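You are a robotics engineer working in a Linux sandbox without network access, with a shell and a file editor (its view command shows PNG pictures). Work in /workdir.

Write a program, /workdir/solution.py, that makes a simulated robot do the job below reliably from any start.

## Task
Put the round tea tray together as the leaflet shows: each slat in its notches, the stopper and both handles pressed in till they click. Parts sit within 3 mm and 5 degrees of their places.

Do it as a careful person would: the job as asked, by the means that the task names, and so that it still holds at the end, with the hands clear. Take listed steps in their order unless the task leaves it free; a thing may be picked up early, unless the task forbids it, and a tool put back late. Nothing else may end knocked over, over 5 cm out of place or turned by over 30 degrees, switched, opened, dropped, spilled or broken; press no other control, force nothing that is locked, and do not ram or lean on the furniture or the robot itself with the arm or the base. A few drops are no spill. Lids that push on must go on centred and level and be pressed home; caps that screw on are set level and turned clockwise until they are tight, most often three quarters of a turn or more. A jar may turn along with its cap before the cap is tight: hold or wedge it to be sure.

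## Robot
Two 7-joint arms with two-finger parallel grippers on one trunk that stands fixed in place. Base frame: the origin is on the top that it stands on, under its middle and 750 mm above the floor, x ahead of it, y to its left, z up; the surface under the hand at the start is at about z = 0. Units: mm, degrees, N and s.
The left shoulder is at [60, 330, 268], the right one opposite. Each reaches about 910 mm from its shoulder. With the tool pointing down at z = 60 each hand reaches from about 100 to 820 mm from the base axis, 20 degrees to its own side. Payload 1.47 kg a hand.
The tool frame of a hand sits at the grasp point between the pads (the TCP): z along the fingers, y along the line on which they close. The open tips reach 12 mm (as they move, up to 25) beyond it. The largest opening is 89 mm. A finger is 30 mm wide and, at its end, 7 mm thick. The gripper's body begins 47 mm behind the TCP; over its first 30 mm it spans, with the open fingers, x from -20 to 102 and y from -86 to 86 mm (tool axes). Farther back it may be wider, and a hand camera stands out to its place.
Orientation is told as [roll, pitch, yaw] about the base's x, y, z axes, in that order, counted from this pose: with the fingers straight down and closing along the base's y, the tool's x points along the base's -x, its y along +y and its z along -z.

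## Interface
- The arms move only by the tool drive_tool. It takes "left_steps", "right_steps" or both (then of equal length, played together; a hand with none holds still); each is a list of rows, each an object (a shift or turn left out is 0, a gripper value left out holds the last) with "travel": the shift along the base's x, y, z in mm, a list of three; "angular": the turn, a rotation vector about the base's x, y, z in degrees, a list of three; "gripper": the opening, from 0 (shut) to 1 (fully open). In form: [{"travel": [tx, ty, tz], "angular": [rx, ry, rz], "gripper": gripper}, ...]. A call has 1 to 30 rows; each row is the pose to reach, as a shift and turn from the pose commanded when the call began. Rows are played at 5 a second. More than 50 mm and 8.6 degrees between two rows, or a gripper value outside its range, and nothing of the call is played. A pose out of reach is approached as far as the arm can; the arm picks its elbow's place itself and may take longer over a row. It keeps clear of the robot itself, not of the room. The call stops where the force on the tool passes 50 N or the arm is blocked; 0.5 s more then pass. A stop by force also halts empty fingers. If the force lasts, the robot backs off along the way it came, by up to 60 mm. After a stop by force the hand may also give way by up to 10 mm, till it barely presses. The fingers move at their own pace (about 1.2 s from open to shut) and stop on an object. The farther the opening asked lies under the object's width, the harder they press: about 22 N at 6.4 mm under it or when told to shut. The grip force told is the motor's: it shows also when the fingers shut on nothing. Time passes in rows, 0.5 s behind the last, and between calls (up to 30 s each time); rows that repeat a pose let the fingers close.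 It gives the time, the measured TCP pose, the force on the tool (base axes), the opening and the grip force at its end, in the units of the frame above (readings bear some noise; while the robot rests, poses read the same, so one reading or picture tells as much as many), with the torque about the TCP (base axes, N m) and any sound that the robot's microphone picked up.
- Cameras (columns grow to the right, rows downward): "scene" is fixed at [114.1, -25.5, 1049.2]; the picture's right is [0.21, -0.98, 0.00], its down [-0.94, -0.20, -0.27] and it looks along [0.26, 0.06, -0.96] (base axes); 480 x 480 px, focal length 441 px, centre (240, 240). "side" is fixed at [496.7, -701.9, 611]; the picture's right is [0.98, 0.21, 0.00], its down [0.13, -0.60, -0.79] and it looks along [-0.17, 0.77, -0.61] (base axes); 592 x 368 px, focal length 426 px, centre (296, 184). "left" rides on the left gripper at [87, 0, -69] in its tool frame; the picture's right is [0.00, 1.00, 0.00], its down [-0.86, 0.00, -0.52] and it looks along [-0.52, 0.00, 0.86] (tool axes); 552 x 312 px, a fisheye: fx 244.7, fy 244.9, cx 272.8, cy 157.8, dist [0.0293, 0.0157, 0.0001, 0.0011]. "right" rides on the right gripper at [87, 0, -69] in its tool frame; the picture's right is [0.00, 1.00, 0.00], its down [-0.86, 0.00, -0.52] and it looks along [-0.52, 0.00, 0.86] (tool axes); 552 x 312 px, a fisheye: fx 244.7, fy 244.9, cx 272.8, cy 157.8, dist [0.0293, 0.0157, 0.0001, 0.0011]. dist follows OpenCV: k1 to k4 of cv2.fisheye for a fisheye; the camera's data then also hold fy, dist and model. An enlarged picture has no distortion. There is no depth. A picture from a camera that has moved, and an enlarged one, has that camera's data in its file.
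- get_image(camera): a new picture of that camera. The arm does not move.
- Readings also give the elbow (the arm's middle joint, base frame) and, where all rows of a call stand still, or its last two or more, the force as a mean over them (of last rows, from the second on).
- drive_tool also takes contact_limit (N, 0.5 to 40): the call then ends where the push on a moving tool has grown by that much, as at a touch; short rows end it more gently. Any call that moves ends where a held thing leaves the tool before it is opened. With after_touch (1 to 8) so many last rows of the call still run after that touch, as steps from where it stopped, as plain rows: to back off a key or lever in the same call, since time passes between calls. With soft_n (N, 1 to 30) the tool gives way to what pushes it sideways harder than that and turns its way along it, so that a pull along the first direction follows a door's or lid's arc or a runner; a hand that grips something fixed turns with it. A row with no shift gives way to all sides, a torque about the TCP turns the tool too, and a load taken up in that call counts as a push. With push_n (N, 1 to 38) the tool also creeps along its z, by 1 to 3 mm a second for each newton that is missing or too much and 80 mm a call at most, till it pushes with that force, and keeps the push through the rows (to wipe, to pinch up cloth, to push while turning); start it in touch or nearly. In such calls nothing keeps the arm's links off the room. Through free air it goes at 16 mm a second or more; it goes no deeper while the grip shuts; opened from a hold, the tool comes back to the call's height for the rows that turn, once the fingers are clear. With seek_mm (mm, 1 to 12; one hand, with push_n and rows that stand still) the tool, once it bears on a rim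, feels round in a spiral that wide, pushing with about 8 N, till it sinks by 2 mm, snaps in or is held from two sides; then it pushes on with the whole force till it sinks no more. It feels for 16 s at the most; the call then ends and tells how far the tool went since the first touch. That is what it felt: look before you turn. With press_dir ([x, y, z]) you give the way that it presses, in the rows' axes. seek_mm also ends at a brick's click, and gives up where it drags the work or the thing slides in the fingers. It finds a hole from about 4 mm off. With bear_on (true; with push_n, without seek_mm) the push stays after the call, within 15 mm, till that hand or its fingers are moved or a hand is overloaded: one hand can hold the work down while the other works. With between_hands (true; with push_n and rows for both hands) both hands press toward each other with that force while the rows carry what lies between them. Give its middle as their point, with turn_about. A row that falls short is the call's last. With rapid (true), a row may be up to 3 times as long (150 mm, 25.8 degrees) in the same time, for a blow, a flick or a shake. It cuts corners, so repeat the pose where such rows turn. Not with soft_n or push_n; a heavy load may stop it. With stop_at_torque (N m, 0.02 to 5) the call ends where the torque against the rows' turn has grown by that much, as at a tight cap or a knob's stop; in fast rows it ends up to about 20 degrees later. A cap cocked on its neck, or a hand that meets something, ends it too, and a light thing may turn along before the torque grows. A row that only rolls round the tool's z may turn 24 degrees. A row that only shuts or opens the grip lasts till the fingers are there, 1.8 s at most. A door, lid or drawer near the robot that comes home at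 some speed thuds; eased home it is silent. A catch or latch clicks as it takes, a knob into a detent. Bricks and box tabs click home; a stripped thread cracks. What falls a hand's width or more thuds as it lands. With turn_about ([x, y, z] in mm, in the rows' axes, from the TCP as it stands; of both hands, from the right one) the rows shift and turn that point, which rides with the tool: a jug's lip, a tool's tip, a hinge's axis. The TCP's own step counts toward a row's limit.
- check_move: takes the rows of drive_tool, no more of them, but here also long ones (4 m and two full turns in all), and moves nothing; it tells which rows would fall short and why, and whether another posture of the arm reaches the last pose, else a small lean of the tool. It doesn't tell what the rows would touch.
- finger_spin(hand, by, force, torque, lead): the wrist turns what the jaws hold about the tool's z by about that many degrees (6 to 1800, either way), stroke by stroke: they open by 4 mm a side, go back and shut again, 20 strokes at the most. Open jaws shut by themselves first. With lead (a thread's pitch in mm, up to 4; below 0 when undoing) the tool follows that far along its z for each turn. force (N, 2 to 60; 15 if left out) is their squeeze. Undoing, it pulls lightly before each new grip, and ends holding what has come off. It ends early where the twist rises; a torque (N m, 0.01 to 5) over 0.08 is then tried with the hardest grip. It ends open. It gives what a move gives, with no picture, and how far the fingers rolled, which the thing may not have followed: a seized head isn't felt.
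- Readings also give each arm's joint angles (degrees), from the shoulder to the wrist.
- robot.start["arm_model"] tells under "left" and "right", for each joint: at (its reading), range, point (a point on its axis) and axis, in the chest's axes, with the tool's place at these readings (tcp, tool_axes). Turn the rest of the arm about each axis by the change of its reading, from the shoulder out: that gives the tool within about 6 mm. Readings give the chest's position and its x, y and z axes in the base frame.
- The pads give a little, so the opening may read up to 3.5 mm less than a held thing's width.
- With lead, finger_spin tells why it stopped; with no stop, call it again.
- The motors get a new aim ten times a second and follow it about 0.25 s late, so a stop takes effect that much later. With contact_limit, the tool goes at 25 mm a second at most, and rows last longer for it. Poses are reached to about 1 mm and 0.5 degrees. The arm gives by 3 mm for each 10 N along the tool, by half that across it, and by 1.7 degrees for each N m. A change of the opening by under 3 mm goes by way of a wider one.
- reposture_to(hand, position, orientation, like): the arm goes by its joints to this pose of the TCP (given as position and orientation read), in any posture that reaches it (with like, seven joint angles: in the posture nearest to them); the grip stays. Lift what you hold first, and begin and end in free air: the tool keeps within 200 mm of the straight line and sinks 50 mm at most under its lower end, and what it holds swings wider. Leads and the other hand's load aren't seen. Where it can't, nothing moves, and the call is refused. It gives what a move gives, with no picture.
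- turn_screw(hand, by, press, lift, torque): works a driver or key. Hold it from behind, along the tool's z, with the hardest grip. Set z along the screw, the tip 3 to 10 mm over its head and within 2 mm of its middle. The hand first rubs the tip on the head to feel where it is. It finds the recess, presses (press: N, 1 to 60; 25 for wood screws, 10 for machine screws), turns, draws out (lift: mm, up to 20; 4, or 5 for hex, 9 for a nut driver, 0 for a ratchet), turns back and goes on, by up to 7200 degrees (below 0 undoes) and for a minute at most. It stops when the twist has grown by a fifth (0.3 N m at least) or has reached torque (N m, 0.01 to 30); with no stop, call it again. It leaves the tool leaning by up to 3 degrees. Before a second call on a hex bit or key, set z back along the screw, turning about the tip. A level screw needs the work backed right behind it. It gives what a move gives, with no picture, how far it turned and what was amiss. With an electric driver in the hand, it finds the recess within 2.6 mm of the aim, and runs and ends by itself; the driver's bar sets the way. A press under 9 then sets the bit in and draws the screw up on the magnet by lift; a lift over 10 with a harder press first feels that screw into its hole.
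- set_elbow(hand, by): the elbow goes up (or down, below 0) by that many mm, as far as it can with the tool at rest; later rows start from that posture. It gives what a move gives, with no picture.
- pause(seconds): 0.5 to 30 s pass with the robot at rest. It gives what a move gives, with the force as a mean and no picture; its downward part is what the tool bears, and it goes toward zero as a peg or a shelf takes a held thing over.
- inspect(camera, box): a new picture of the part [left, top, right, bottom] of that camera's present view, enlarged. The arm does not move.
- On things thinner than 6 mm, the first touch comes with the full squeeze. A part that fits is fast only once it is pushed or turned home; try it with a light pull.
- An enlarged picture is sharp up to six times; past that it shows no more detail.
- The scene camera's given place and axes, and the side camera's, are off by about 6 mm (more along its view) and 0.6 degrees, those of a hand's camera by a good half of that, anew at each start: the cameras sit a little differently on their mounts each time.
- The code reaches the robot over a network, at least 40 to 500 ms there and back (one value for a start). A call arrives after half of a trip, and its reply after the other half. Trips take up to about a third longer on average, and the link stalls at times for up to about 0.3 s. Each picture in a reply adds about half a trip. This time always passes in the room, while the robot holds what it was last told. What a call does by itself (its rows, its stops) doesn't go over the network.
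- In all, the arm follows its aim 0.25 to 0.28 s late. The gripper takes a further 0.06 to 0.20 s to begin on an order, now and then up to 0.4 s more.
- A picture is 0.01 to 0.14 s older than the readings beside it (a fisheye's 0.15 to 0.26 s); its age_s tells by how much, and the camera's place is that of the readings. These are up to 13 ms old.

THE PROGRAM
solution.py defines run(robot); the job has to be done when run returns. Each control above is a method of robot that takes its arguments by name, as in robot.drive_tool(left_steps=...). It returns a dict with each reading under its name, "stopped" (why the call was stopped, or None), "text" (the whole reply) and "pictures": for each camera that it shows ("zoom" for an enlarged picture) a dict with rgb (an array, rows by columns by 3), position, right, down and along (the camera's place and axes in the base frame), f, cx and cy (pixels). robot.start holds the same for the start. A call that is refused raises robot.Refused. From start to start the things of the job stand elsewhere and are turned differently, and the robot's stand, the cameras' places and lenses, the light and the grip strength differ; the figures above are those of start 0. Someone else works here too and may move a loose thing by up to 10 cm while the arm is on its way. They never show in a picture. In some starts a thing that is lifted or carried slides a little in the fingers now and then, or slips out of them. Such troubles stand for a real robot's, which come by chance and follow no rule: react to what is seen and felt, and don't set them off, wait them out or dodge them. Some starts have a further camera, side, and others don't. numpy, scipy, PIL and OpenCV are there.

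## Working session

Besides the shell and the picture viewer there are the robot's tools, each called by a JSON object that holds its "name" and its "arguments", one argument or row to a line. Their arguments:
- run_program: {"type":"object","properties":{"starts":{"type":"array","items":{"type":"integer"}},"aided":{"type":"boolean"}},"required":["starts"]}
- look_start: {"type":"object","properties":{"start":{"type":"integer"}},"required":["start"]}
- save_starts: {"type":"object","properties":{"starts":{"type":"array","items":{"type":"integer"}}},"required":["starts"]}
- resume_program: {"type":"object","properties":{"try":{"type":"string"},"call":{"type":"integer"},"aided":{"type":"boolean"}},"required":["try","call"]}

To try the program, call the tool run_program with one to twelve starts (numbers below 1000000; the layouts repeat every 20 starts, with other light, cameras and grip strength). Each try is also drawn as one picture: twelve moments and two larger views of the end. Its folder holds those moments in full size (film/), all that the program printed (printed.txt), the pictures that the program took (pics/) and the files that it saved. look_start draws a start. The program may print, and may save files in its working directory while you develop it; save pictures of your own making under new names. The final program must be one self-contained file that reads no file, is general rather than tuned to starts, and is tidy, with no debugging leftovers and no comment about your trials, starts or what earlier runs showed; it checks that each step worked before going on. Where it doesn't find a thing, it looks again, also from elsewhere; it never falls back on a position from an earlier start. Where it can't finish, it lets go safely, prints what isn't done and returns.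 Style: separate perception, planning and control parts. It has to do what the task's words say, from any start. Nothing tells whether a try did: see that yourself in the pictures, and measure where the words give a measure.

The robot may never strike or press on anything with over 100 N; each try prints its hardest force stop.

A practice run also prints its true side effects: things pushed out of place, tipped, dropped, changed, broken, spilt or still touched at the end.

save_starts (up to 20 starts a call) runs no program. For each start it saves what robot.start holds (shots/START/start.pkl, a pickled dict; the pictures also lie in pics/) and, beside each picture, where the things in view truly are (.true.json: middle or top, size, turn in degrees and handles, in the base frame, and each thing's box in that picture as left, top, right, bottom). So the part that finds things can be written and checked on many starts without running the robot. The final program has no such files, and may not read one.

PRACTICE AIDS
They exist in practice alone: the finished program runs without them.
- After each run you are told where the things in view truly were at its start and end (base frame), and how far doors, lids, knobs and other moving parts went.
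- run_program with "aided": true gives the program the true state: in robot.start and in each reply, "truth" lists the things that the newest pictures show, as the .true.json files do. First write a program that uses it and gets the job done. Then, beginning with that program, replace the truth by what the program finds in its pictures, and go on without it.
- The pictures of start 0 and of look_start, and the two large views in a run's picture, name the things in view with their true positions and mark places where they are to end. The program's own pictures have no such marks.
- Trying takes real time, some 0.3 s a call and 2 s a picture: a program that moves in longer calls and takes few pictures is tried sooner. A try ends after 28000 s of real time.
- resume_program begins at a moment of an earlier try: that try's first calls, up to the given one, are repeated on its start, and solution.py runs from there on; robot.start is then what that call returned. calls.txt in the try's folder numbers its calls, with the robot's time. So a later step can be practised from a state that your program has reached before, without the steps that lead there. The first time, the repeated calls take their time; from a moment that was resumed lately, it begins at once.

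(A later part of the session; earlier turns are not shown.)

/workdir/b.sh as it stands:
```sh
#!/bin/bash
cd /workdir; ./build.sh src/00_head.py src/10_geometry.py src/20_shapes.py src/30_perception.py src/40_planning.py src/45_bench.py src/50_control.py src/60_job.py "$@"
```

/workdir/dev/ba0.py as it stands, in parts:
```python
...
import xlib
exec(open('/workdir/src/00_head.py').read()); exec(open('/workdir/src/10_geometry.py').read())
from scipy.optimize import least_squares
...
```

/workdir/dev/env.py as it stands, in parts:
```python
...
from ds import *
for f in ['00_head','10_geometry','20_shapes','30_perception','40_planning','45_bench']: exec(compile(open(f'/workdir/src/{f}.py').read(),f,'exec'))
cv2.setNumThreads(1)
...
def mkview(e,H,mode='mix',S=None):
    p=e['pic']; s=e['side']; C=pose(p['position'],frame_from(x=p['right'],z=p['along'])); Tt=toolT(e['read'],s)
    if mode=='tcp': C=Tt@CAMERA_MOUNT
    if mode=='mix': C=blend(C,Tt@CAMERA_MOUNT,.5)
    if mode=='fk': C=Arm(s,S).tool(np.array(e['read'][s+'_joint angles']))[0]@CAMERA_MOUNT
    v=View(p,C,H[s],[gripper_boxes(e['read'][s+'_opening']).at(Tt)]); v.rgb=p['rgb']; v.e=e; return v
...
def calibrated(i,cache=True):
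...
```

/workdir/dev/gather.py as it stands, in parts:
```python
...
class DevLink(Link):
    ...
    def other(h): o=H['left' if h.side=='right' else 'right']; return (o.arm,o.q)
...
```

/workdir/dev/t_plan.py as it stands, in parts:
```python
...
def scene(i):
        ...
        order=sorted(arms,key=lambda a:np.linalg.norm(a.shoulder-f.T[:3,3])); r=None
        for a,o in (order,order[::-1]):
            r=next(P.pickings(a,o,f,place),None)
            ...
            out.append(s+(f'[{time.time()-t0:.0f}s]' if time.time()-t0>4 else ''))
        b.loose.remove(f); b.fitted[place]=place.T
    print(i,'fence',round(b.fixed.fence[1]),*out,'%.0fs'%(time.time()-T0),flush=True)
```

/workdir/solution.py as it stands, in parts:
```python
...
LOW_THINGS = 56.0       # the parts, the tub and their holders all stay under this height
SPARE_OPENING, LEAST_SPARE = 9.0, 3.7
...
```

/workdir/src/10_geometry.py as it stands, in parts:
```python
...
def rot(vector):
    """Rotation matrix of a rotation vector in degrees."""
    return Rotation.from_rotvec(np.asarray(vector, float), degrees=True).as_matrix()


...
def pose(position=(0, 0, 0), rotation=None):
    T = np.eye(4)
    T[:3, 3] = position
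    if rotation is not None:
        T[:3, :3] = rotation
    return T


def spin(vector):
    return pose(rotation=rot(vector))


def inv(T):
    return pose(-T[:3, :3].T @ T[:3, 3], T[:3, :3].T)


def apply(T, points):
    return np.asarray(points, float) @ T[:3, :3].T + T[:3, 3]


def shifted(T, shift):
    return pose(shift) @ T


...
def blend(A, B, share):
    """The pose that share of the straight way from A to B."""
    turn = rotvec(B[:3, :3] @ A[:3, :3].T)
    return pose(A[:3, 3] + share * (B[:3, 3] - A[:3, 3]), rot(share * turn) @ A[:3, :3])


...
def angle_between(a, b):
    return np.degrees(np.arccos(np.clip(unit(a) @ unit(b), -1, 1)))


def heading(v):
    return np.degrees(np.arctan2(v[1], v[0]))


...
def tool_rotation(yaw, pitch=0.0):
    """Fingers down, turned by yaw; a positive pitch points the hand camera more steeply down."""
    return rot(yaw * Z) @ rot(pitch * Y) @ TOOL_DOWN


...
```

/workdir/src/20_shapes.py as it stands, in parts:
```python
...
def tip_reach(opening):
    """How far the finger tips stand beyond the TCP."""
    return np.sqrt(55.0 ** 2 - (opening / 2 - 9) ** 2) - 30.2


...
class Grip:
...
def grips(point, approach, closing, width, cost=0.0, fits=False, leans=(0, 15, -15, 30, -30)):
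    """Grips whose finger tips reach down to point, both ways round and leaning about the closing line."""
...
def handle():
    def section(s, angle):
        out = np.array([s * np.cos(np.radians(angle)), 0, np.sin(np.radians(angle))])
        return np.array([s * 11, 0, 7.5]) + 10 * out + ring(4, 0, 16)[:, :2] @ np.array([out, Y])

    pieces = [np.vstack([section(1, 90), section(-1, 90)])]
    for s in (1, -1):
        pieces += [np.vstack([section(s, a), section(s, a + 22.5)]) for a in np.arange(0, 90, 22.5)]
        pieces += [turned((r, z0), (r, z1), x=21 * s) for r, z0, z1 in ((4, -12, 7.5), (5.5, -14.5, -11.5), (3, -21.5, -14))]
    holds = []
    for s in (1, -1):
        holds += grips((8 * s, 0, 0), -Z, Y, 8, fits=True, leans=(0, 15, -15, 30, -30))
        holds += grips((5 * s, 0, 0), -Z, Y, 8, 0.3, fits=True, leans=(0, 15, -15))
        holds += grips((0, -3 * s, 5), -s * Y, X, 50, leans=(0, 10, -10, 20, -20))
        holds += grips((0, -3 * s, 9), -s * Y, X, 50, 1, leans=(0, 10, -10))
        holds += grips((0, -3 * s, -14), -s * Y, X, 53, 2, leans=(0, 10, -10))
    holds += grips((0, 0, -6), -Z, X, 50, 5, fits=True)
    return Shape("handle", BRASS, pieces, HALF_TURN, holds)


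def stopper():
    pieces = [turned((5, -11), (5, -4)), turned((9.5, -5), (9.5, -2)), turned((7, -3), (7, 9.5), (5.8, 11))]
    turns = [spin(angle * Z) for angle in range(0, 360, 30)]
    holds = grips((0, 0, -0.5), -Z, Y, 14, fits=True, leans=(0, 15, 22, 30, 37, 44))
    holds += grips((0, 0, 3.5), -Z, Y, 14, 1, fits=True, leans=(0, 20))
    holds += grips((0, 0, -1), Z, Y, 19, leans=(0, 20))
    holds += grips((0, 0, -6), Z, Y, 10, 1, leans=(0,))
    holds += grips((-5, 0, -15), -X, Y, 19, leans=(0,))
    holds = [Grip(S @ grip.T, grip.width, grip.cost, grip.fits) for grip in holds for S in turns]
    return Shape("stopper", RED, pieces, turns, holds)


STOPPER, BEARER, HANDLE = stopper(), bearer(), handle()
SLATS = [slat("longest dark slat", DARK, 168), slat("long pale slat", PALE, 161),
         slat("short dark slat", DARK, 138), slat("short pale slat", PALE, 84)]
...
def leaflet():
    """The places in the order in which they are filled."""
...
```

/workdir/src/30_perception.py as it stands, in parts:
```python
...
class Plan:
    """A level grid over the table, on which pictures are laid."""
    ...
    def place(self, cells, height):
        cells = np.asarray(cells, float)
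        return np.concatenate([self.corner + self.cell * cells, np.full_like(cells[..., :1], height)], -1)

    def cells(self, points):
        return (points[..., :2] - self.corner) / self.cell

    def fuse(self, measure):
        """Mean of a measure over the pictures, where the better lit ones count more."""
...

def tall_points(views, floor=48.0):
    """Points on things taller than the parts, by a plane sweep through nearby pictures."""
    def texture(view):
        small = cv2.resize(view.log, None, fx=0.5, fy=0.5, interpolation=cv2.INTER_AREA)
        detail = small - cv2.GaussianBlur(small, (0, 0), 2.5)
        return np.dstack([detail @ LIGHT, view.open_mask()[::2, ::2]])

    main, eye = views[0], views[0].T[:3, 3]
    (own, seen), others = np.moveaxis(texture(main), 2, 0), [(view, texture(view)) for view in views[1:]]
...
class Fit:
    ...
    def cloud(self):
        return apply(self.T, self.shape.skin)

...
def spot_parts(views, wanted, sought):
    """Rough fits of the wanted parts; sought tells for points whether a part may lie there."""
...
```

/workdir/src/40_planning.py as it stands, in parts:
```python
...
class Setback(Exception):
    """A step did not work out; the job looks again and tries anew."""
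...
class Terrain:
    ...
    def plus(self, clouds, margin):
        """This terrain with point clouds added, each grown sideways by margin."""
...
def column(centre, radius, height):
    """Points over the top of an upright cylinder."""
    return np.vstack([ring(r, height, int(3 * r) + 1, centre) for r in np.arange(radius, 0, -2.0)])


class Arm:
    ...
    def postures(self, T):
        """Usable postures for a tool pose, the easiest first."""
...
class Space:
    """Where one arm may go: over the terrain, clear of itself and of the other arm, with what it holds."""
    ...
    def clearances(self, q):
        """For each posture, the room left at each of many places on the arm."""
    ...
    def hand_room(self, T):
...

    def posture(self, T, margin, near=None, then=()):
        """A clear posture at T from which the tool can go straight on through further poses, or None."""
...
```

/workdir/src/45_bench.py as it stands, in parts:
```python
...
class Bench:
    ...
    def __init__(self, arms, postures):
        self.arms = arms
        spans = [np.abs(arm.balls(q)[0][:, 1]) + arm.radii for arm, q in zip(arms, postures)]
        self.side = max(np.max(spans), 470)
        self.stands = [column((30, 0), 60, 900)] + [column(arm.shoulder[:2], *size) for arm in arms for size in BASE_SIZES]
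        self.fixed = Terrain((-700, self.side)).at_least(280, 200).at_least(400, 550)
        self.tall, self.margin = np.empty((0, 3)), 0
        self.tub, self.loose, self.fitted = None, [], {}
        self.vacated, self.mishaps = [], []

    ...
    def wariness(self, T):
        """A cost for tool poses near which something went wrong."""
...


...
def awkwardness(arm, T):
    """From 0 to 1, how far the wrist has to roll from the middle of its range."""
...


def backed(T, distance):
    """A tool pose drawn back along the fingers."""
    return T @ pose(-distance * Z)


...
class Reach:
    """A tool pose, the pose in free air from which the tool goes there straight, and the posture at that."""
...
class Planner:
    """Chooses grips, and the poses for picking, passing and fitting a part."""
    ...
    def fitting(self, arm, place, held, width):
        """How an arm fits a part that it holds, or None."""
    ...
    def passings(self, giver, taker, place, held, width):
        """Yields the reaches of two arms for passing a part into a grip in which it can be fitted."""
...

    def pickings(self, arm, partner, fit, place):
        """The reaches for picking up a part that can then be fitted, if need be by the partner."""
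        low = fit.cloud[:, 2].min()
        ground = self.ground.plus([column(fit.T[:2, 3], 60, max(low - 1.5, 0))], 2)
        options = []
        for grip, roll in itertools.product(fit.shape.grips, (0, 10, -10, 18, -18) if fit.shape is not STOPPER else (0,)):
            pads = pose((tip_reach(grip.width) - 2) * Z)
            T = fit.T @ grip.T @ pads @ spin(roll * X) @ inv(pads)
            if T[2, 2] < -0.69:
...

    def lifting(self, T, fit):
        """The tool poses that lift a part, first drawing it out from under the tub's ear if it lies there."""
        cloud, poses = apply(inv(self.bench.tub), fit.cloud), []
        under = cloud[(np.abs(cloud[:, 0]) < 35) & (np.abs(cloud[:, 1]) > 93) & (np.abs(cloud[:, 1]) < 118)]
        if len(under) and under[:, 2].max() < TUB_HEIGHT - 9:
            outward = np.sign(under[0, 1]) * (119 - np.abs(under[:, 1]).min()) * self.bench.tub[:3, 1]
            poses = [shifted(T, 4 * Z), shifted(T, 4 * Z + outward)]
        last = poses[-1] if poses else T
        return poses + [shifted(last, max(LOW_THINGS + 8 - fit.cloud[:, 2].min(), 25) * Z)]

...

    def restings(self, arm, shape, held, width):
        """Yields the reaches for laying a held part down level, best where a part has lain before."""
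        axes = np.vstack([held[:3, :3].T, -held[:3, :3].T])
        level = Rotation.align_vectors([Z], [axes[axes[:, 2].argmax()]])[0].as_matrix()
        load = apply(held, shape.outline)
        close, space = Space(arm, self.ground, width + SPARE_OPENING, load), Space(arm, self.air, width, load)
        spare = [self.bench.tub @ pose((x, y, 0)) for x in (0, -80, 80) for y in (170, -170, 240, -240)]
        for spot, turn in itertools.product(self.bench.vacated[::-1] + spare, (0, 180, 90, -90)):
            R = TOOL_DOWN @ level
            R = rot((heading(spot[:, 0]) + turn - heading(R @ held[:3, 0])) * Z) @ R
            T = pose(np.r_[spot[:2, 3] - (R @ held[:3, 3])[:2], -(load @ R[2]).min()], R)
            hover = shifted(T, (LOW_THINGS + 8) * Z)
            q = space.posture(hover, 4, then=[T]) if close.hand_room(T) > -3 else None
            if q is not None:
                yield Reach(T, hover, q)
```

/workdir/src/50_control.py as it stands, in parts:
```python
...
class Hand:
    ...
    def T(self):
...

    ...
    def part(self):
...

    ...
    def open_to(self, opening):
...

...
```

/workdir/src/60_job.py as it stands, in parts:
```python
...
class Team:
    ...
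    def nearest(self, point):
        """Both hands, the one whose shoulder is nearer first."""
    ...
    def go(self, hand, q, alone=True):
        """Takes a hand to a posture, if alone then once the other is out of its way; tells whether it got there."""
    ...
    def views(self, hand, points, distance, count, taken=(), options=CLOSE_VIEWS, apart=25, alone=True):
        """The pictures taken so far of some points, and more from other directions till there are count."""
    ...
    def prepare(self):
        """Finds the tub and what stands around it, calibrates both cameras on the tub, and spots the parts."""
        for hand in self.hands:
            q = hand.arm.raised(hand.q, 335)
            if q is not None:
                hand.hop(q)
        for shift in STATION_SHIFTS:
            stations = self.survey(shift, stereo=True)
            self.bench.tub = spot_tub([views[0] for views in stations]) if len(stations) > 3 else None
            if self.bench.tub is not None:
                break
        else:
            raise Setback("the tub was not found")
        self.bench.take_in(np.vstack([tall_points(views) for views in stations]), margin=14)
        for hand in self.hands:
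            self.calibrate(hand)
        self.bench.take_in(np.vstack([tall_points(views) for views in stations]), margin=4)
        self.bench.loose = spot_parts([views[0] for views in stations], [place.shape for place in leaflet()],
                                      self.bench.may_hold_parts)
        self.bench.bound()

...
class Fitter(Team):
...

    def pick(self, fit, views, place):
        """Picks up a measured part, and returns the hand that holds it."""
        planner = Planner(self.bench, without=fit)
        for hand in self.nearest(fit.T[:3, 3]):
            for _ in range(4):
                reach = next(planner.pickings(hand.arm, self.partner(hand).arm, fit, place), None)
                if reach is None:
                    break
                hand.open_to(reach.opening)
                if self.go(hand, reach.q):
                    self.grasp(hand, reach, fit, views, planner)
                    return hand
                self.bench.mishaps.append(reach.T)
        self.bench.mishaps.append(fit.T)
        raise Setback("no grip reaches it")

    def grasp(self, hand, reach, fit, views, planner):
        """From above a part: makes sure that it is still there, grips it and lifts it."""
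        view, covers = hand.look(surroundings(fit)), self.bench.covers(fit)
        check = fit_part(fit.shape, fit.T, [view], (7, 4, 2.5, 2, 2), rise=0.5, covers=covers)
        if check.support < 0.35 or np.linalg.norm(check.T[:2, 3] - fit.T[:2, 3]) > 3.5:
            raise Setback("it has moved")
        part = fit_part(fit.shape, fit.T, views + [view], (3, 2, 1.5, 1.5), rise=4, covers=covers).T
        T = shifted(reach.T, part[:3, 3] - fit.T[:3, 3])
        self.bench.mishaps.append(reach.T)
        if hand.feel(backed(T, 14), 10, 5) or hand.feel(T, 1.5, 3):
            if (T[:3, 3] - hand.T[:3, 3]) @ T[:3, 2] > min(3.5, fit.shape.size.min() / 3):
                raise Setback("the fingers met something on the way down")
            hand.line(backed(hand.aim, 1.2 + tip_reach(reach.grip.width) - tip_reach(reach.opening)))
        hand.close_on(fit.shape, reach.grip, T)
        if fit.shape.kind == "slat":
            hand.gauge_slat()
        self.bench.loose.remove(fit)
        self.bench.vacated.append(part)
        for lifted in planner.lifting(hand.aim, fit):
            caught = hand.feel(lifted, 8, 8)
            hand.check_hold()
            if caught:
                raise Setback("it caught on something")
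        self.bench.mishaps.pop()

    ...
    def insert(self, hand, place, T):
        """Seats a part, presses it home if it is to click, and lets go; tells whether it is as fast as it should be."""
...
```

```bash
cd /workdir && cat > dev/t_why.py <<'EOF'
from t_plan import *
import collections
i=int(sys.argv[1]); kind=sys.argv[2]
b,arms=scene(i)
places=[p for p in leaflet() if p.shape.kind==kind]
f=min((f for f in b.loose if f.shape.kind==kind),key=lambda f:min(np.linalg.norm((f.T[:3,3]-a.shoulder)[:2]) for a in arms))
print(f.T.round(2),b.tub[:3,3])
P=Planner(b,f); place=places[-1]
for arm,partner in (arms,arms[::-1]):
    ground=P.ground.plus([column(f.T[:2,3],60,max(f.cloud[:,2].min()-1.5,0))],2)
    for grip in f.shape.grips:
      for roll in ((0,) if kind=='stopper' else (0,10,-10,18,-18)):
        pads=pose((tip_reach(grip.width)-2)*Z); T=f.T@grip.T@pads@spin(roll*X)@inv(pads)
        if T[2,2]>=-0.69: continue
        o=grip.width+9; sp,cl=Space(arm,P.air,o),Space(arm,ground,o)
        hover=backed(T,max((64-apply(T,sp.skin)[:,2].min())/-T[2,2],45))
        Q=arm.postures(hover); Q2=arm.postures(T)
        print(round(arm.shoulder[1]),grip.width,round(grip.cost,1),roll,'z',T[:3,2].round(2),'x',T[:3,0].round(1),'room %.1f'%cl.hand_room(T),'hover %.0f'%sp.hand_room(hover),len(Q),len(Q2),len(Q) and sp.clearances(Q).min(1).max().round(),len(Q2) and sp.clearances(Q2)[:,len(sp.skin):].min(1).max().round(),sp.posture(hover,4,then=[T]) is not None)
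EOF
python dev/t_why.py 1 stopper; python dev/t_why.py 15 handle | awk '$4==0 || NR<6 || /True/' | head -50
```

```text
[[   0.14   -0.11   -0.98  166.55]
 [  -0.89   -0.44   -0.07 -209.18]
 [  -0.43    0.89   -0.16    8.31]
 [   0.      0.      0.      1.  ]] [302.12  -0.11  -0.02]
-330 19 0.0 0 z [ 0.11  0.44 -0.89] x [-1.  -0.1 -0.2] room -129.9 hover -61 0 0 0 0 False
-330 19 0.0 0 z [ 0.16 -0.07 -0.98] x [-1.  -0.1 -0.2] room 1.9 hover 8 0 0 0 0 False
-330 19 0.0 0 z [ 0.17 -0.55 -0.81] x [-1.  -0.1 -0.2] room -7.4 hover -656 5 5 -656.0 31.0 False
-330 19 0.0 0 z [ 0.11  0.44 -0.89] x [1.  0.1 0.2] room -88.9 hover -51 0 0 0 0 False
-330 19 0.0 0 z [ 0.16 -0.07 -0.98] x [1.  0.1 0.2] room 1.9 hover 8 0 0 0 0 False
-330 19 0.0 0 z [ 0.17 -0.55 -0.81] x [1.  0.1 0.2] room -7.4 hover -656 5 5 -656.0 31.0 False
330 19 0.0 0 z [ 0.11  0.44 -0.89] x [-1.  -0.1 -0.2] room -129.9 hover -61 5 5 -535.0 -59.0 False
330 19 0.0 0 z [ 0.16 -0.07 -0.98] x [-1.  -0.1 -0.2] room 1.9 hover 8 5 5 -9.0 -11.0 False
330 19 0.0 0 z [ 0.17 -0.55 -0.81] x [-1.  -0.1 -0.2] room -7.4 hover -656 0 1 0 31.0 False
330 19 0.0 0 z [ 0.11  0.44 -0.89] x [1.  0.1 0.2] room -88.9 hover -51 5 5 -536.0 -55.0 False
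330 19 0.0 0 z [ 0.16 -0.07 -0.98] x [1.  0.1 0.2] room 1.9 hover 8 5 5 -3.0 -1.0 False
330 19 0.0 0 z [ 0.17 -0.55 -0.81] x [1.  0.1 0.2] room -7.4 hover -656 0 0 0 0 False
[[  -0.78   -0.18   -0.6   183.  ]
 [  -0.62    0.01    0.79 -274.73]
 [  -0.13    0.98   -0.12    9.4 ]
 [   0.      0.      0.      1.  ]] [301.55 -50.38  -0.06]
-330 50 0.0 0 z [ 0.18 -0.01 -0.98] x [ 0.6 -0.8  0.1] room -141.0 hover -94 0 0 0 0 False
-330 50 0.0 0 z [ 0.18 -0.01 -0.98] x [-0.6  0.8 -0.1] room -141.0 hover -94 0 0 0 0 False
-330 50 0.2 0 z [ 0.28 -0.15 -0.95] x [ 0.6 -0.8  0.3] room -142.5 hover -96 0 0 0 0 False
-330 50 0.2 0 z [ 0.07  0.12 -0.99] x [ 0.6 -0.8 -0.1] room -137.5 hover -89 0 0 0 0 False
-330 50 0.2 0 z [ 0.07  0.12 -0.99] x [-0.6  0.8  0.1] room -137.5 hover -89 0 0 0 0 False
-330 50 0.2 0 z [ 0.28 -0.15 -0.95] x [-0.6  0.8 -0.3] room -142.5 hover -96 0 0 0 0 False
-330 50 1.0 0 z [ 0.37 -0.28 -0.88] x [ 0.5 -0.7  0.4] room -145.6 hover -97 0 0 0 0 False
-330 50 1.0 0 z [-0.04  0.26 -0.97] x [ 0.6 -0.7 -0.2] room -139.4 hover -84 0 0 0 0 False
-330 50 1.0 0 z [-0.04  0.26 -0.97] x [-0.6  0.7  0.2] room -139.4 hover -84 0 0 0 0 False
-330 50 1.0 0 z [ 0.37 -0.28 -0.88] x [-0.5  0.7 -0.4] room -145.6 hover -97 0 0 0 0 False
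-330 50 1.0 18 z [ 0.11 -0.46 -0.88] x [-0.5  0.7 -0.4] room -124.9 hover 8 5 0 8.0 0 True
-330 50 1.0 0 z [ 0.18 -0.01 -0.98] x [ 0.6 -0.8  0.1] room -141.5 hover -90 0 0 0 0 False
-330 50 1.0 0 z [ 0.18 -0.01 -0.98] x [-0.6  0.8 -0.1] room -141.5 hover -90 0 0 0 0 False
-330 50 1.2 0 z [ 0.28 -0.15 -0.95] x [ 0.6 -0.8  0.3] room -143.0 hover -93 0 0 0 0 False
-330 50 1.2 0 z [ 0.07  0.12 -0.99] x [ 0.6 -0.8 -0.1] room -138.0 hover -89 0 0 0 0 False
-330 50 1.2 0 z [ 0.07  0.12 -0.99] x [-0.6  0.8  0.1] room -138.0 hover -89 0 0 0 0 False
-330 50 1.2 0 z [ 0.28 -0.15 -0.95] x [-0.6  0.8 -0.3] room -143.0 hover -93 0 0 0 0 False
-330 53 2.0 0 z [ 0.18 -0.01 -0.98] x [ 0.6 -0.8  0.1] room -138.7 hover -90 0 0 0 0 False
-330 53 2.0 0 z [ 0.18 -0.01 -0.98] x [-0.6  0.8 -0.1] room -138.7 hover -90 0 0 0 0 False
-330 53 2.2 0 z [ 0.28 -0.15 -0.95] x [ 0.6 -0.8  0.3] room -140.2 hover -94 0 0 0 0 False
-330 53 2.2 0 z [ 0.07  0.12 -0.99] x [ 0.6 -0.8 -0.1] room -134.7 hover -79 0 0 0 0 False
-330 53 2.2 0 z [ 0.07  0.12 -0.99] x [-0.6  0.8  0.1] room -134.7 hover -79 0 0 0 0 False
-330 53 2.2 0 z [ 0.28 -0.15 -0.95] x [-0.6  0.8 -0.3] room -140.2 hover -94 0 0 0 0 False
330 50 0.0 0 z [ 0.18 -0.01 -0.98] x [ 0.6 -0.8  0.1] room -141.0 hover -94 5 5 -94.0 -54.0 False
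330 50 0.0 0 z [ 0.18 -0.01 -0.98] x [-0.6  0.8 -0.1] room -141.0 hover -94 4 4 -94.0 -54.0 False
330 50 0.2 0 z [ 0.28 -0.15 -0.95] x [ 0.6 -0.8  0.3] room -142.5 hover -96 5 5 -96.0 -64.0 False
330 50 0.2 0 z [ 0.07  0.12 -0.99] x [ 0.6 -0.8 -0.1] room -137.5 hover -89 5 5 -89.0 -49.0 False
330 50 0.2 0 z [ 0.07  0.12 -0.99] x [-0.6  0.8  0.1] room -137.5 hover -89 3 3 -89.0 -49.0 False
330 50 0.2 0 z [ 0.28 -0.15 -0.95] x [-0.6  0.8 -0.3] room -142.5 hover -96 4 4 -96.0 -64.0 False
330 50 1.0 0 z [ 0.37 -0.28 -0.88] x [ 0.5 -0.7  0.4] room -145.6 hover -97 5 4 -97.0 -48.0 False
330 50 1.0 0 z [-0.04  0.26 -0.97] x [ 0.6 -0.7 -0.2] room -139.4 hover -84 5 5 -84.0 -41.0 False
330 50 1.0 0 z [-0.04  0.26 -0.97] x [-0.6  0.7  0.2] room -139.4 hover -84 3 3 -84.0 -41.0 False
330 50 1.0 0 z [ 0.37 -0.28 -0.88] x [-0.5  0.7 -0.4] room -145.6 hover -97 5 3 -97.0 -48.0 False
330 50 1.0 0 z [ 0.18 -0.01 -0.98] x [ 0.6 -0.8  0.1] room -141.5 hover -90 5 5 -90.0 -54.0 False
330 50 1.0 0 z [ 0.18 -0.01 -0.98] x [-0.6  0.8 -0.1] room -141.5 hover -90 4 4 -90.0 -54.0 False
330 50 1.2 0 z [ 0.28 -0.15 -0.95] x [ 0.6 -0.8  0.3] room -143.0 hover -93 5 5 -93.0 -52.0 False
330 50 1.2 0 z [ 0.07  0.12 -0.99] x [ 0.6 -0.8 -0.1] room -138.0 hover -89 5 5 -89.0 -50.0 False
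330 50 1.2 0 z [ 0.07  0.12 -0.99] x [-0.6  0.8  0.1] room -138.0 hover -89 3 3 -89.0 -50.0 False
330 50 1.2 0 z [ 0.28 -0.15 -0.95] x [-0.6  0.8 -0.3] room -143.0 hover -93 4 4 -93.0 -52.0 False
330 53 2.0 0 z [ 0.18 -0.01 -0.98] x [ 0.6 -0.8  0.1] room -138.7 hover -90 5 5 -90.0 -51.0 False
330 53 2.0 0 z [ 0.18 -0.01 -0.98] x [-0.6  0.8 -0.1] room -138.7 hover -90 4 3 -90.0 -51.0 False
330 53 2.2 0 z [ 0.28 -0.15 -0.95] x [ 0.6 -0.8  0.3] room -140.2 hover -94 5 5 -94.0 -54.0 False
330 53 2.2 0 z [ 0.07  0.12 -0.99] x [ 0.6 -0.8 -0.1] room -134.7 hover -79 5 5 -79.0 -42.0 False
330 53 2.2 0 z [ 0.07  0.12 -0.99] x [-0.6  0.8  0.1] room -134.7 hover -79 3 3 -79.0 -42.0 False
330 53 2.2 0 z [ 0.28 -0.15 -0.95] x [-0.6  0.8 -0.3] room -140.2 hover -94 4 4 -94.0 -54.0 False
```

```bash
cd /workdir && cat > dev/ed.py <<'EOF'
def sub(fn,a,b,n=1):
    s=open(fn).read(); assert s.count(a)>=1,(fn,a); assert n==0 or s.count(a)==n,(fn,a,s.count(a)); open(fn,'w').write(s.replace(a,b))
def between(fn,a,b,new):
    s=open(fn).read(); assert s.count(a)==1,(fn,a,s.count(a)); i=s.index(a); j=s.index(b,i+1) if b else len(s); open(fn,'w').write(s[:i]+new+s[j:])
H,G,S,P,L,B,C,J=['/workdir/src/'+x+'.py' for x in('00_head','10_geometry','20_shapes','30_perception','40_planning','45_bench','50_control','60_job')]
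EOF
python - <<'EOF'
import sys; sys.path.insert(0,'dev')
from ed import *
sub(S,"    holds += grips((-5, 0, -15), -X, Y, 19, leans=(0,))\n","    holds += grips((-5, 0, -15), -X, Y, 19, leans=(0,))\n    holds += grips((-5.5, 0, -3.5), -X, Y, 19, 1, leans=(25, -25, 35, -35, 45, -45))\n")
sub(S,"        holds += grips((8 * s, 0, 0), -Z, Y, 8, fits=True, leans=(0, 15, -15, 30, -30))\n","        holds += grips((8 * s, 0, 0), -Z, Y, 8, fits=True, leans=(0, 15, -15, 30, -30, 40, -40))\n")
sub(S,"        holds += grips((0, -3 * s, -14), -s * Y, X, 53, 2, leans=(0, 10, -10))\n","        holds += grips((0, -3 * s, -14), -s * Y, X, 53, 2, leans=(0, 10, -10))\n        holds += grips((0, -3 * s, 17.5), -s * Y, Z, 8, 3, leans=(22, -22, 30, -30, 40, -40))\n")
between(B,"    def pickings(self","    def lifting(",'''    def pickings(self, arm, fit, serves, patience):
        """Yields the reaches for picking up a part in a grip that serves; gives up after some that do not."""
        ground = self.ground.plus([column(fit.T[:2, 3], 60, max(fit.cloud[:, 2].min() - 1.5, 0))], 2)
        useless = []
        for T, grip, opening in self._holds(arm, fit):
            if grip in useless or len(useless) > patience:
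                continue
            space, close = Space(arm, self.air, opening), Space(arm, ground, opening)
            hover = backed(T, max((LOW_THINGS + 8 - apply(T, space.skin)[:, 2].min()) / -T[2, 2], 45))
            clear = all(close.hand_room(blend(T, hover, share)) > -1 for share in (0, 0.2, 0.5))
            q = space.posture(hover, 4, then=[T, *self.lifting(T, fit)]) if clear else None
            if q is not None and serves(grip):
                yield Reach(T, hover, q, grip, opening)
            elif q is not None:
                useless.append(grip)

    def _holds(self, arm, fit):
        """Tool poses from above, with their grips and openings, the best first; some are tilted across the part."""
        options = []
        for grip, roll in itertools.product(fit.shape.grips, (0,) if fit.shape is STOPPER else (0, 10, -10, 18, -18)):
            pads = pose((tip_reach(grip.width) - 2) * Z)
            T = fit.T @ grip.T @ pads @ spin(roll * X) @ inv(pads)
            if T[2, 2] < -0.69:
                slant = (angle_between(T[:3, 2], -Z) / 25) ** 2 + abs(roll) / 2.5
                cost = grip.cost + slant + awkwardness(arm, T) + self.bench.wariness(T)
                taken = Grip(inv(fit.T) @ T, grip.width, grip.cost, grip.fits) if grip.width > 40 else grip
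                options += [(cost + extra, T, taken, grip.width + spare)
                            for extra, spare in ((0, SPARE_OPENING), (4, LEAST_SPARE + 1))]
        return [option[1:] for option in sorted(options, key=lambda option: option[0])]

    def picking(self, arms, fit, place):
        """An arm and its reach for a part: in a grip in which it is fitted, or else passed to the
        other arm, or else in any grip, to lay it where it is easier to take."""
        def direct(arm, grip):
            return grip.fits and self.fits_in(arm, place, grip)

        def passed(arm, grip):
            return any(self.passings(arm, arms[arm is arms[0]], place, inv(grip.T), grip.width))

        for (serves, patience), arm in itertools.product(((direct, 30), (passed, 10), (lambda *_: True, 0)), arms):
            for reach in self.pickings(arm, fit, partial(serves, arm), patience):
                return arm, reach
        raise Setback("no grip reaches it")

''')
between(J,"    def pick(self","    def grasp(",'''    def pick(self, fit, views, place):
        """Picks up a measured part, and returns the hand that holds it."""
        planner, hands = Planner(self.bench, without=fit), {hand.arm: hand for hand in self.nearest(fit.T[:3, 3])}
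        for _ in range(5):
            arm, reach = planner.picking(list(hands), fit, place)
            hands[arm].open_to(reach.opening)
            if self.go(hands[arm], reach.q):
                self.grasp(hands[arm], reach, fit, views, planner)
                return hands[arm]
            self.bench.mishaps.append(reach.T)
        raise Setback("no hand gets to it")

''')
between('dev/t_plan.py',"        for a,o in (order","        b.loose.remove",'''        try: a,r=P.picking(order,f,place); o=order[a is order[0]]
        except Setback: pass
        if r is None: out.append(f'NONE({f.shape.name} {f.T[:3,3].round()})')
        else:
            s=('' if a is order[0] else 'far')+'%.1f'%r.grip.cost
            if not P.fitting(a,place,inv(r.grip.T),r.grip.width):
                g,t=next(P.passings(a,o,place,inv(r.grip.T),r.grip.width),(0,0)); s+=f'>{t.grip.cost:.1f}@{g.T[2,3]:.0f}' if g else 'MOVE'
            out.append(s+(f'[{time.time()-t0:.0f}s]' if time.time()-t0>4 else ''))
''')
EOF
(python dev/t_plan.py 1 15 3 10 12 5 0 8 11 14 > /tmp/p1.txt 2>&1 &) ; python dev/t_plan.py 2 4 6 7 9 13 16 17 18 19 > /tmp/p2.txt 2>&1; sleep 20; cat /tmp/p1.txt /tmp/p2.txt
```

```text
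1 fence 529 2.6MOVE[10s] 0.6 0.0 0.0 0.0 0.0 0.0 0.0 0.0 0.0 2.2 0.0 15s
15 fence 480 0.0 0.0 0.0 0.0 0.0 0.6 0.0 0.0 0.0 0.0 0.0 5.2MOVE[8s] 13s
3 fence 530 3.4 0.0 0.0 0.0 0.6 0.0 0.0 0.0 0.0 0.0 0.0 0.0 6s
10 fence 530 2.2 0.0 0.0 0.0 0.0 0.0 0.0 0.0 0.0 0.0 0.0 0.0 7s
12 fence 584 2.2 0.0 0.0>0.0@186[6s] 0.0 0.0 0.0 0.0 0.0 1.1 0.0 1.0>0.3@147[6s] 2.2 18s
5 fence 577 0.0>1.0@220[4s] 0.0 0.6 0.0 0.0 0.6 0.0 0.6 0.0 0.0 0.2>0.3@150[9s] 2.2 19s
0 fence 529 0.0 0.0 0.0 0.0 0.0 0.6 0.0 0.0 0.6 0.6>0.0@147[10s] 0.0 2.2 18s
8 fence 529 0.0>1.0@220[6s] 0.0 0.0 0.0 0.0 0.0 0.0 0.0 0.0 0.0 0.0 0.0>0.3@147[11s] 23s
11 fence 530 0.0>1.0@133 0.0 0.0 0.0 0.0 0.6 0.0 0.0 0.0 0.0 0.6 0.0 9s
14 fence 581 1.2 0.0 0.0 0.0 0.0 0.6 0.0 0.6 0.0 0.0 1.0>0.3@152[8s] 0.0 16s
2 fence 532 0.6 0.0 0.0 0.0 0.0 0.0 0.0 0.0 0.6>0.0@147[15s] 0.0 0.2>0.3@148[8s] 1.0>4.0@146[8s] 37s
4 fence 531 0.0 0.0 0.0 0.6 0.0 0.6>0.0@187[6s] 0.0 0.6 0.0 0.0 2.2 0.0 14s
6 fence 572 0.0 0.0>0.0@146[4s] 0.6 0.0 0.0 0.0 0.6 0.0 0.0 0.0 0.0 5.6 11s
7 fence 565 0.0 0.0 0.0 0.0 0.0 3.5>0.0@165[14s] 0.6>0.0@187[21s] 0.0 0.6 0.0 0.2>0.3@150[5s] 0.0 46s
9 fence 483 0.0 2.2 0.0 0.0 0.0 0.6 0.0 0.0 0.0 0.0 0.0 0.0 8s
13 fence 484 0.0 2.2 0.0>0.0@146[5s] 0.6 0.6>0.0@147[8s] 0.0 0.0 0.6 0.0 0.6>0.0@187[8s] 0.0 0.0 28s
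16 fence 530 0.0 0.0 0.0 0.6>0.0@147[10s] 0.6 2.2 0.6 0.0 0.0 0.0 0.0 0.0>0.3@147[5s] 21s
17 fence 482 0.6 0.0 0.6 0.0 0.0 0.6>0.0@187[9s] 0.6>0.0@147[6s] 0.0 0.0 0.0 0.2>0.3@150[6s] 0.6 26s
18 fence 484 0.0 0.6 0.0 0.0 0.0 0.0 0.0 0.6 1.1 0.0 0.0 7.2 5s
19 fence 532 0.6 0.0 2.0 0.0 0.0 0.0 0.0 2.2 0.0 0.0 0.2>0.3@150[7s] 0.6 13s
```

```bash
cd /workdir && cat > dev/t_bare.py <<'EOF'
from t_plan import *
ims=[]
for i in map(int,sys.argv[1:]):
    L,T,S,H,tub=calibrated(i)
    V=[mkview(e,H) for e in L if e['tag']=='survey' and e['k']==0]
    plan=Plan(V,0,cell=2.5)
    def rough(log,seen):
        s=cv2.GaussianBlur(log,(0,0),0.8)
        return np.abs(s-cv2.GaussianBlur(s,(0,0),3)).max(2)
    r=plan.fuse(rough); rgb=np.dstack([plan.fuse(lambda log,seen:log[...,k]) for k in range(3)])
    a=np.clip(np.exp(rgb),0,255).astype(np.uint8)[::-1,::-1,::-1]; b=np.clip(cv2.blur(r,(21,21))*4000,0,255).astype(np.uint8)[::-1,::-1]
    ims.append(cv2.resize(np.hstack([a,cv2.applyColorMap(b,cv2.COLORMAP_JET)]),(1120,264)))
cv2.imwrite('/tmp/bare.png',np.vstack(ims))
EOF
python dev/t_bare.py 1 15 7 12
```

```text
(no output)
```

View /tmp/bare.png

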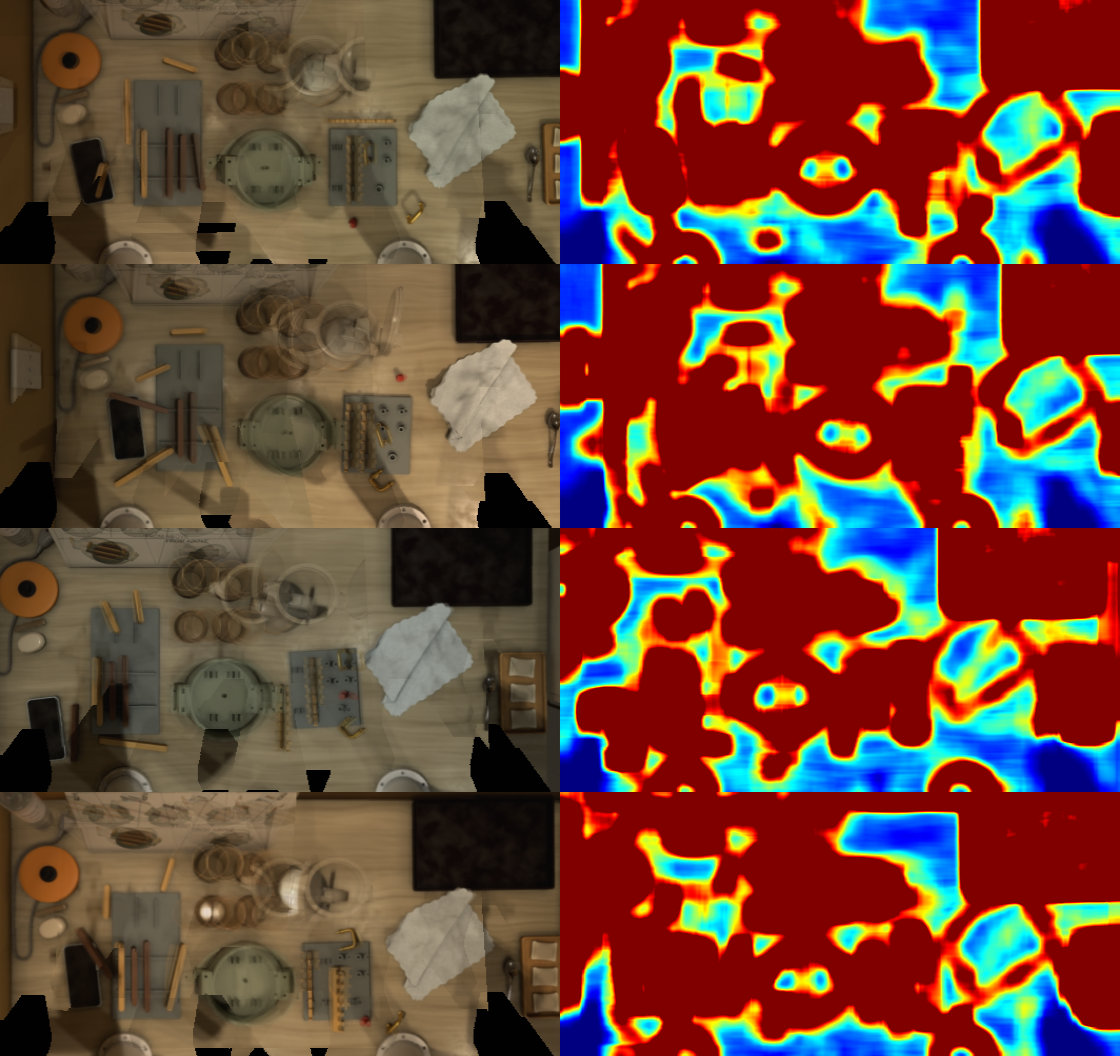

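```bash
cd /workdir && python - <<'EOF'
import sys; sys.path.insert(0,'dev')
from ed import *
sub(P,'''def tall_points(''','''def clutter_map(views):
    """A function that tells how much detail the table shows at some points; bare table has least."""
    def detail(log, _):
        return np.abs(cv2.GaussianBlur(log, (0, 0), 0.8) - cv2.GaussianBlur(log, (0, 0), 3)).max(2)

    plan = Plan(views, 0, cell=2.5)
    amount = plan.fuse(detail)
    amount = cv2.blur(np.where(amount > 0, amount, amount.max() / 4), (17, 17))
    return lambda points: ndimage.map_coordinates(amount, plan.cells(points).T, order=0, cval=1).mean()


def tall_points(''')
between(B,"    def restings(",None,'''    def restings(self, arm, shape, held, width):
        """Yields the reaches for laying a held part down level on bare table, well away from the arms' bases."""
        axis = held[:3, 0] if abs(held[1, 2]) > 0.7 else held[:3, 2]
        lean, load = (heading(axis[[2, 0]]) + 45) % 90 - 45, apply(held, shape.outline)
        close, space = Space(arm, self.ground, width + SPARE_OPENING + 6, load), Space(arm, self.air, width, load)
        options = []
        for x, y, yaw in itertools.product(range(-175, 176, 25), range(-300, 301, 30), range(0, 360, 90)):
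            R, spot = tool_rotation(yaw) @ rot(-lean * Y), self.bench.tub[:2, 3] + (x, y)
            T = pose(np.r_[spot - (R @ held[:3, 3])[:2], -(load @ R[2]).min()], R)
            if min(np.linalg.norm(spot - other.shoulder[:2]) for other in self.bench.arms) > 235:
                options.append((100 * self.bench.clutter(apply(T, load)) + awkwardness(arm, T) / 2, T))
        for _, T in sorted(options, key=lambda option: option[0]):
            hover = shifted(T, (LOW_THINGS + 8) * Z)
            q = space.posture(hover, 4, then=[T]) if close.hand_room(T) > -3 else None
            if q is not None:
                yield Reach(T, hover, q)
''')
sub(B,"self.vacated, self.mishaps = [], []","self.clutter, self.mishaps = None, []")
sub(J,"        self.bench.vacated.append(part)\n","")
sub(J,'''        self.bench.loose = spot_parts([views[0] for views in stations], [place.shape for place in leaflet()],
                                      self.bench.may_hold_parts)
''','''        overview = [views[0] for views in stations]
        self.bench.clutter = clutter_map(overview)
        self.bench.loose = spot_parts(overview, [place.shape for place in leaflet()], self.bench.may_hold_parts)
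''')
EOF
cat > dev/t_rest.py <<'EOF'
from t_plan import *
for i in map(int,sys.argv[1:]):
    b,arms=scene(i); L,T,S,H,tub=calibrated(i)
    b.clutter=clutter_map([mkview(e,H) for e in L if e['tag']=='survey' and e['k']==0]); P=Planner(b); o=[]; t0=time.time()
    for sh,g in ((STOPPER,STOPPER.grips[-1]),(STOPPER,STOPPER.grips[0]),(HANDLE,HANDLE.grips[-8]),(SLATS[0],SLATS[0].grips[0])):
        for a in arms:
            r=next(P.restings(a,sh,inv(g.T),g.width),None); p=r and r.T@inv(g.T)
            o.append(r and '(%.0f %.0f %.0f h%.0f)'%(*(p[:3,3]-b.tub[:3,3]),heading(p[:,0])))
    print(i,*o,'%.0fs'%(time.time()-t0))
EOF
python dev/t_rest.py 1 15 7 12 9 18; ./b.sh dev/hooks.py
```

```text
1 None None (-150 -60 11 h-90) (-100 -120 11 h90) (-175 -60 6 h0) (-175 -60 6 h0) (-175 -90 7 h-90) (-125 -120 7 h0) 5s
15 None None (-150 0 11 h-90) (-150 60 11 h180) (-175 30 6 h-90) (-175 -30 6 h0) (-150 -30 7 h-90) (-150 -60 7 h90) 5s
7 None None (-125 -210 11 h-90) (-125 -210 11 h90) (-125 -210 6 h180) (-150 -90 6 h0) (150 -270 7 h90) (150 -270 7 h90) 5s
12 None None (175 180 11 h-90) (175 180 11 h180) (125 210 6 h-90) (-125 -120 6 h0) (125 210 7 h-90) (125 210 7 h90) 4s
9 None None (-175 -30 11 h180) (-150 30 11 h180) (-175 30 5 h-90) (-175 -30 5 h0) (-150 -30 7 h-90) (-150 -60 7 h90) 5s
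18 None None (125 180 11 h180) (-100 120 11 h90) (-150 120 6 h0) (-125 90 6 h0) (-100 150 7 h-90) (-100 120 7 h90) 4s
2077 solution.py
```

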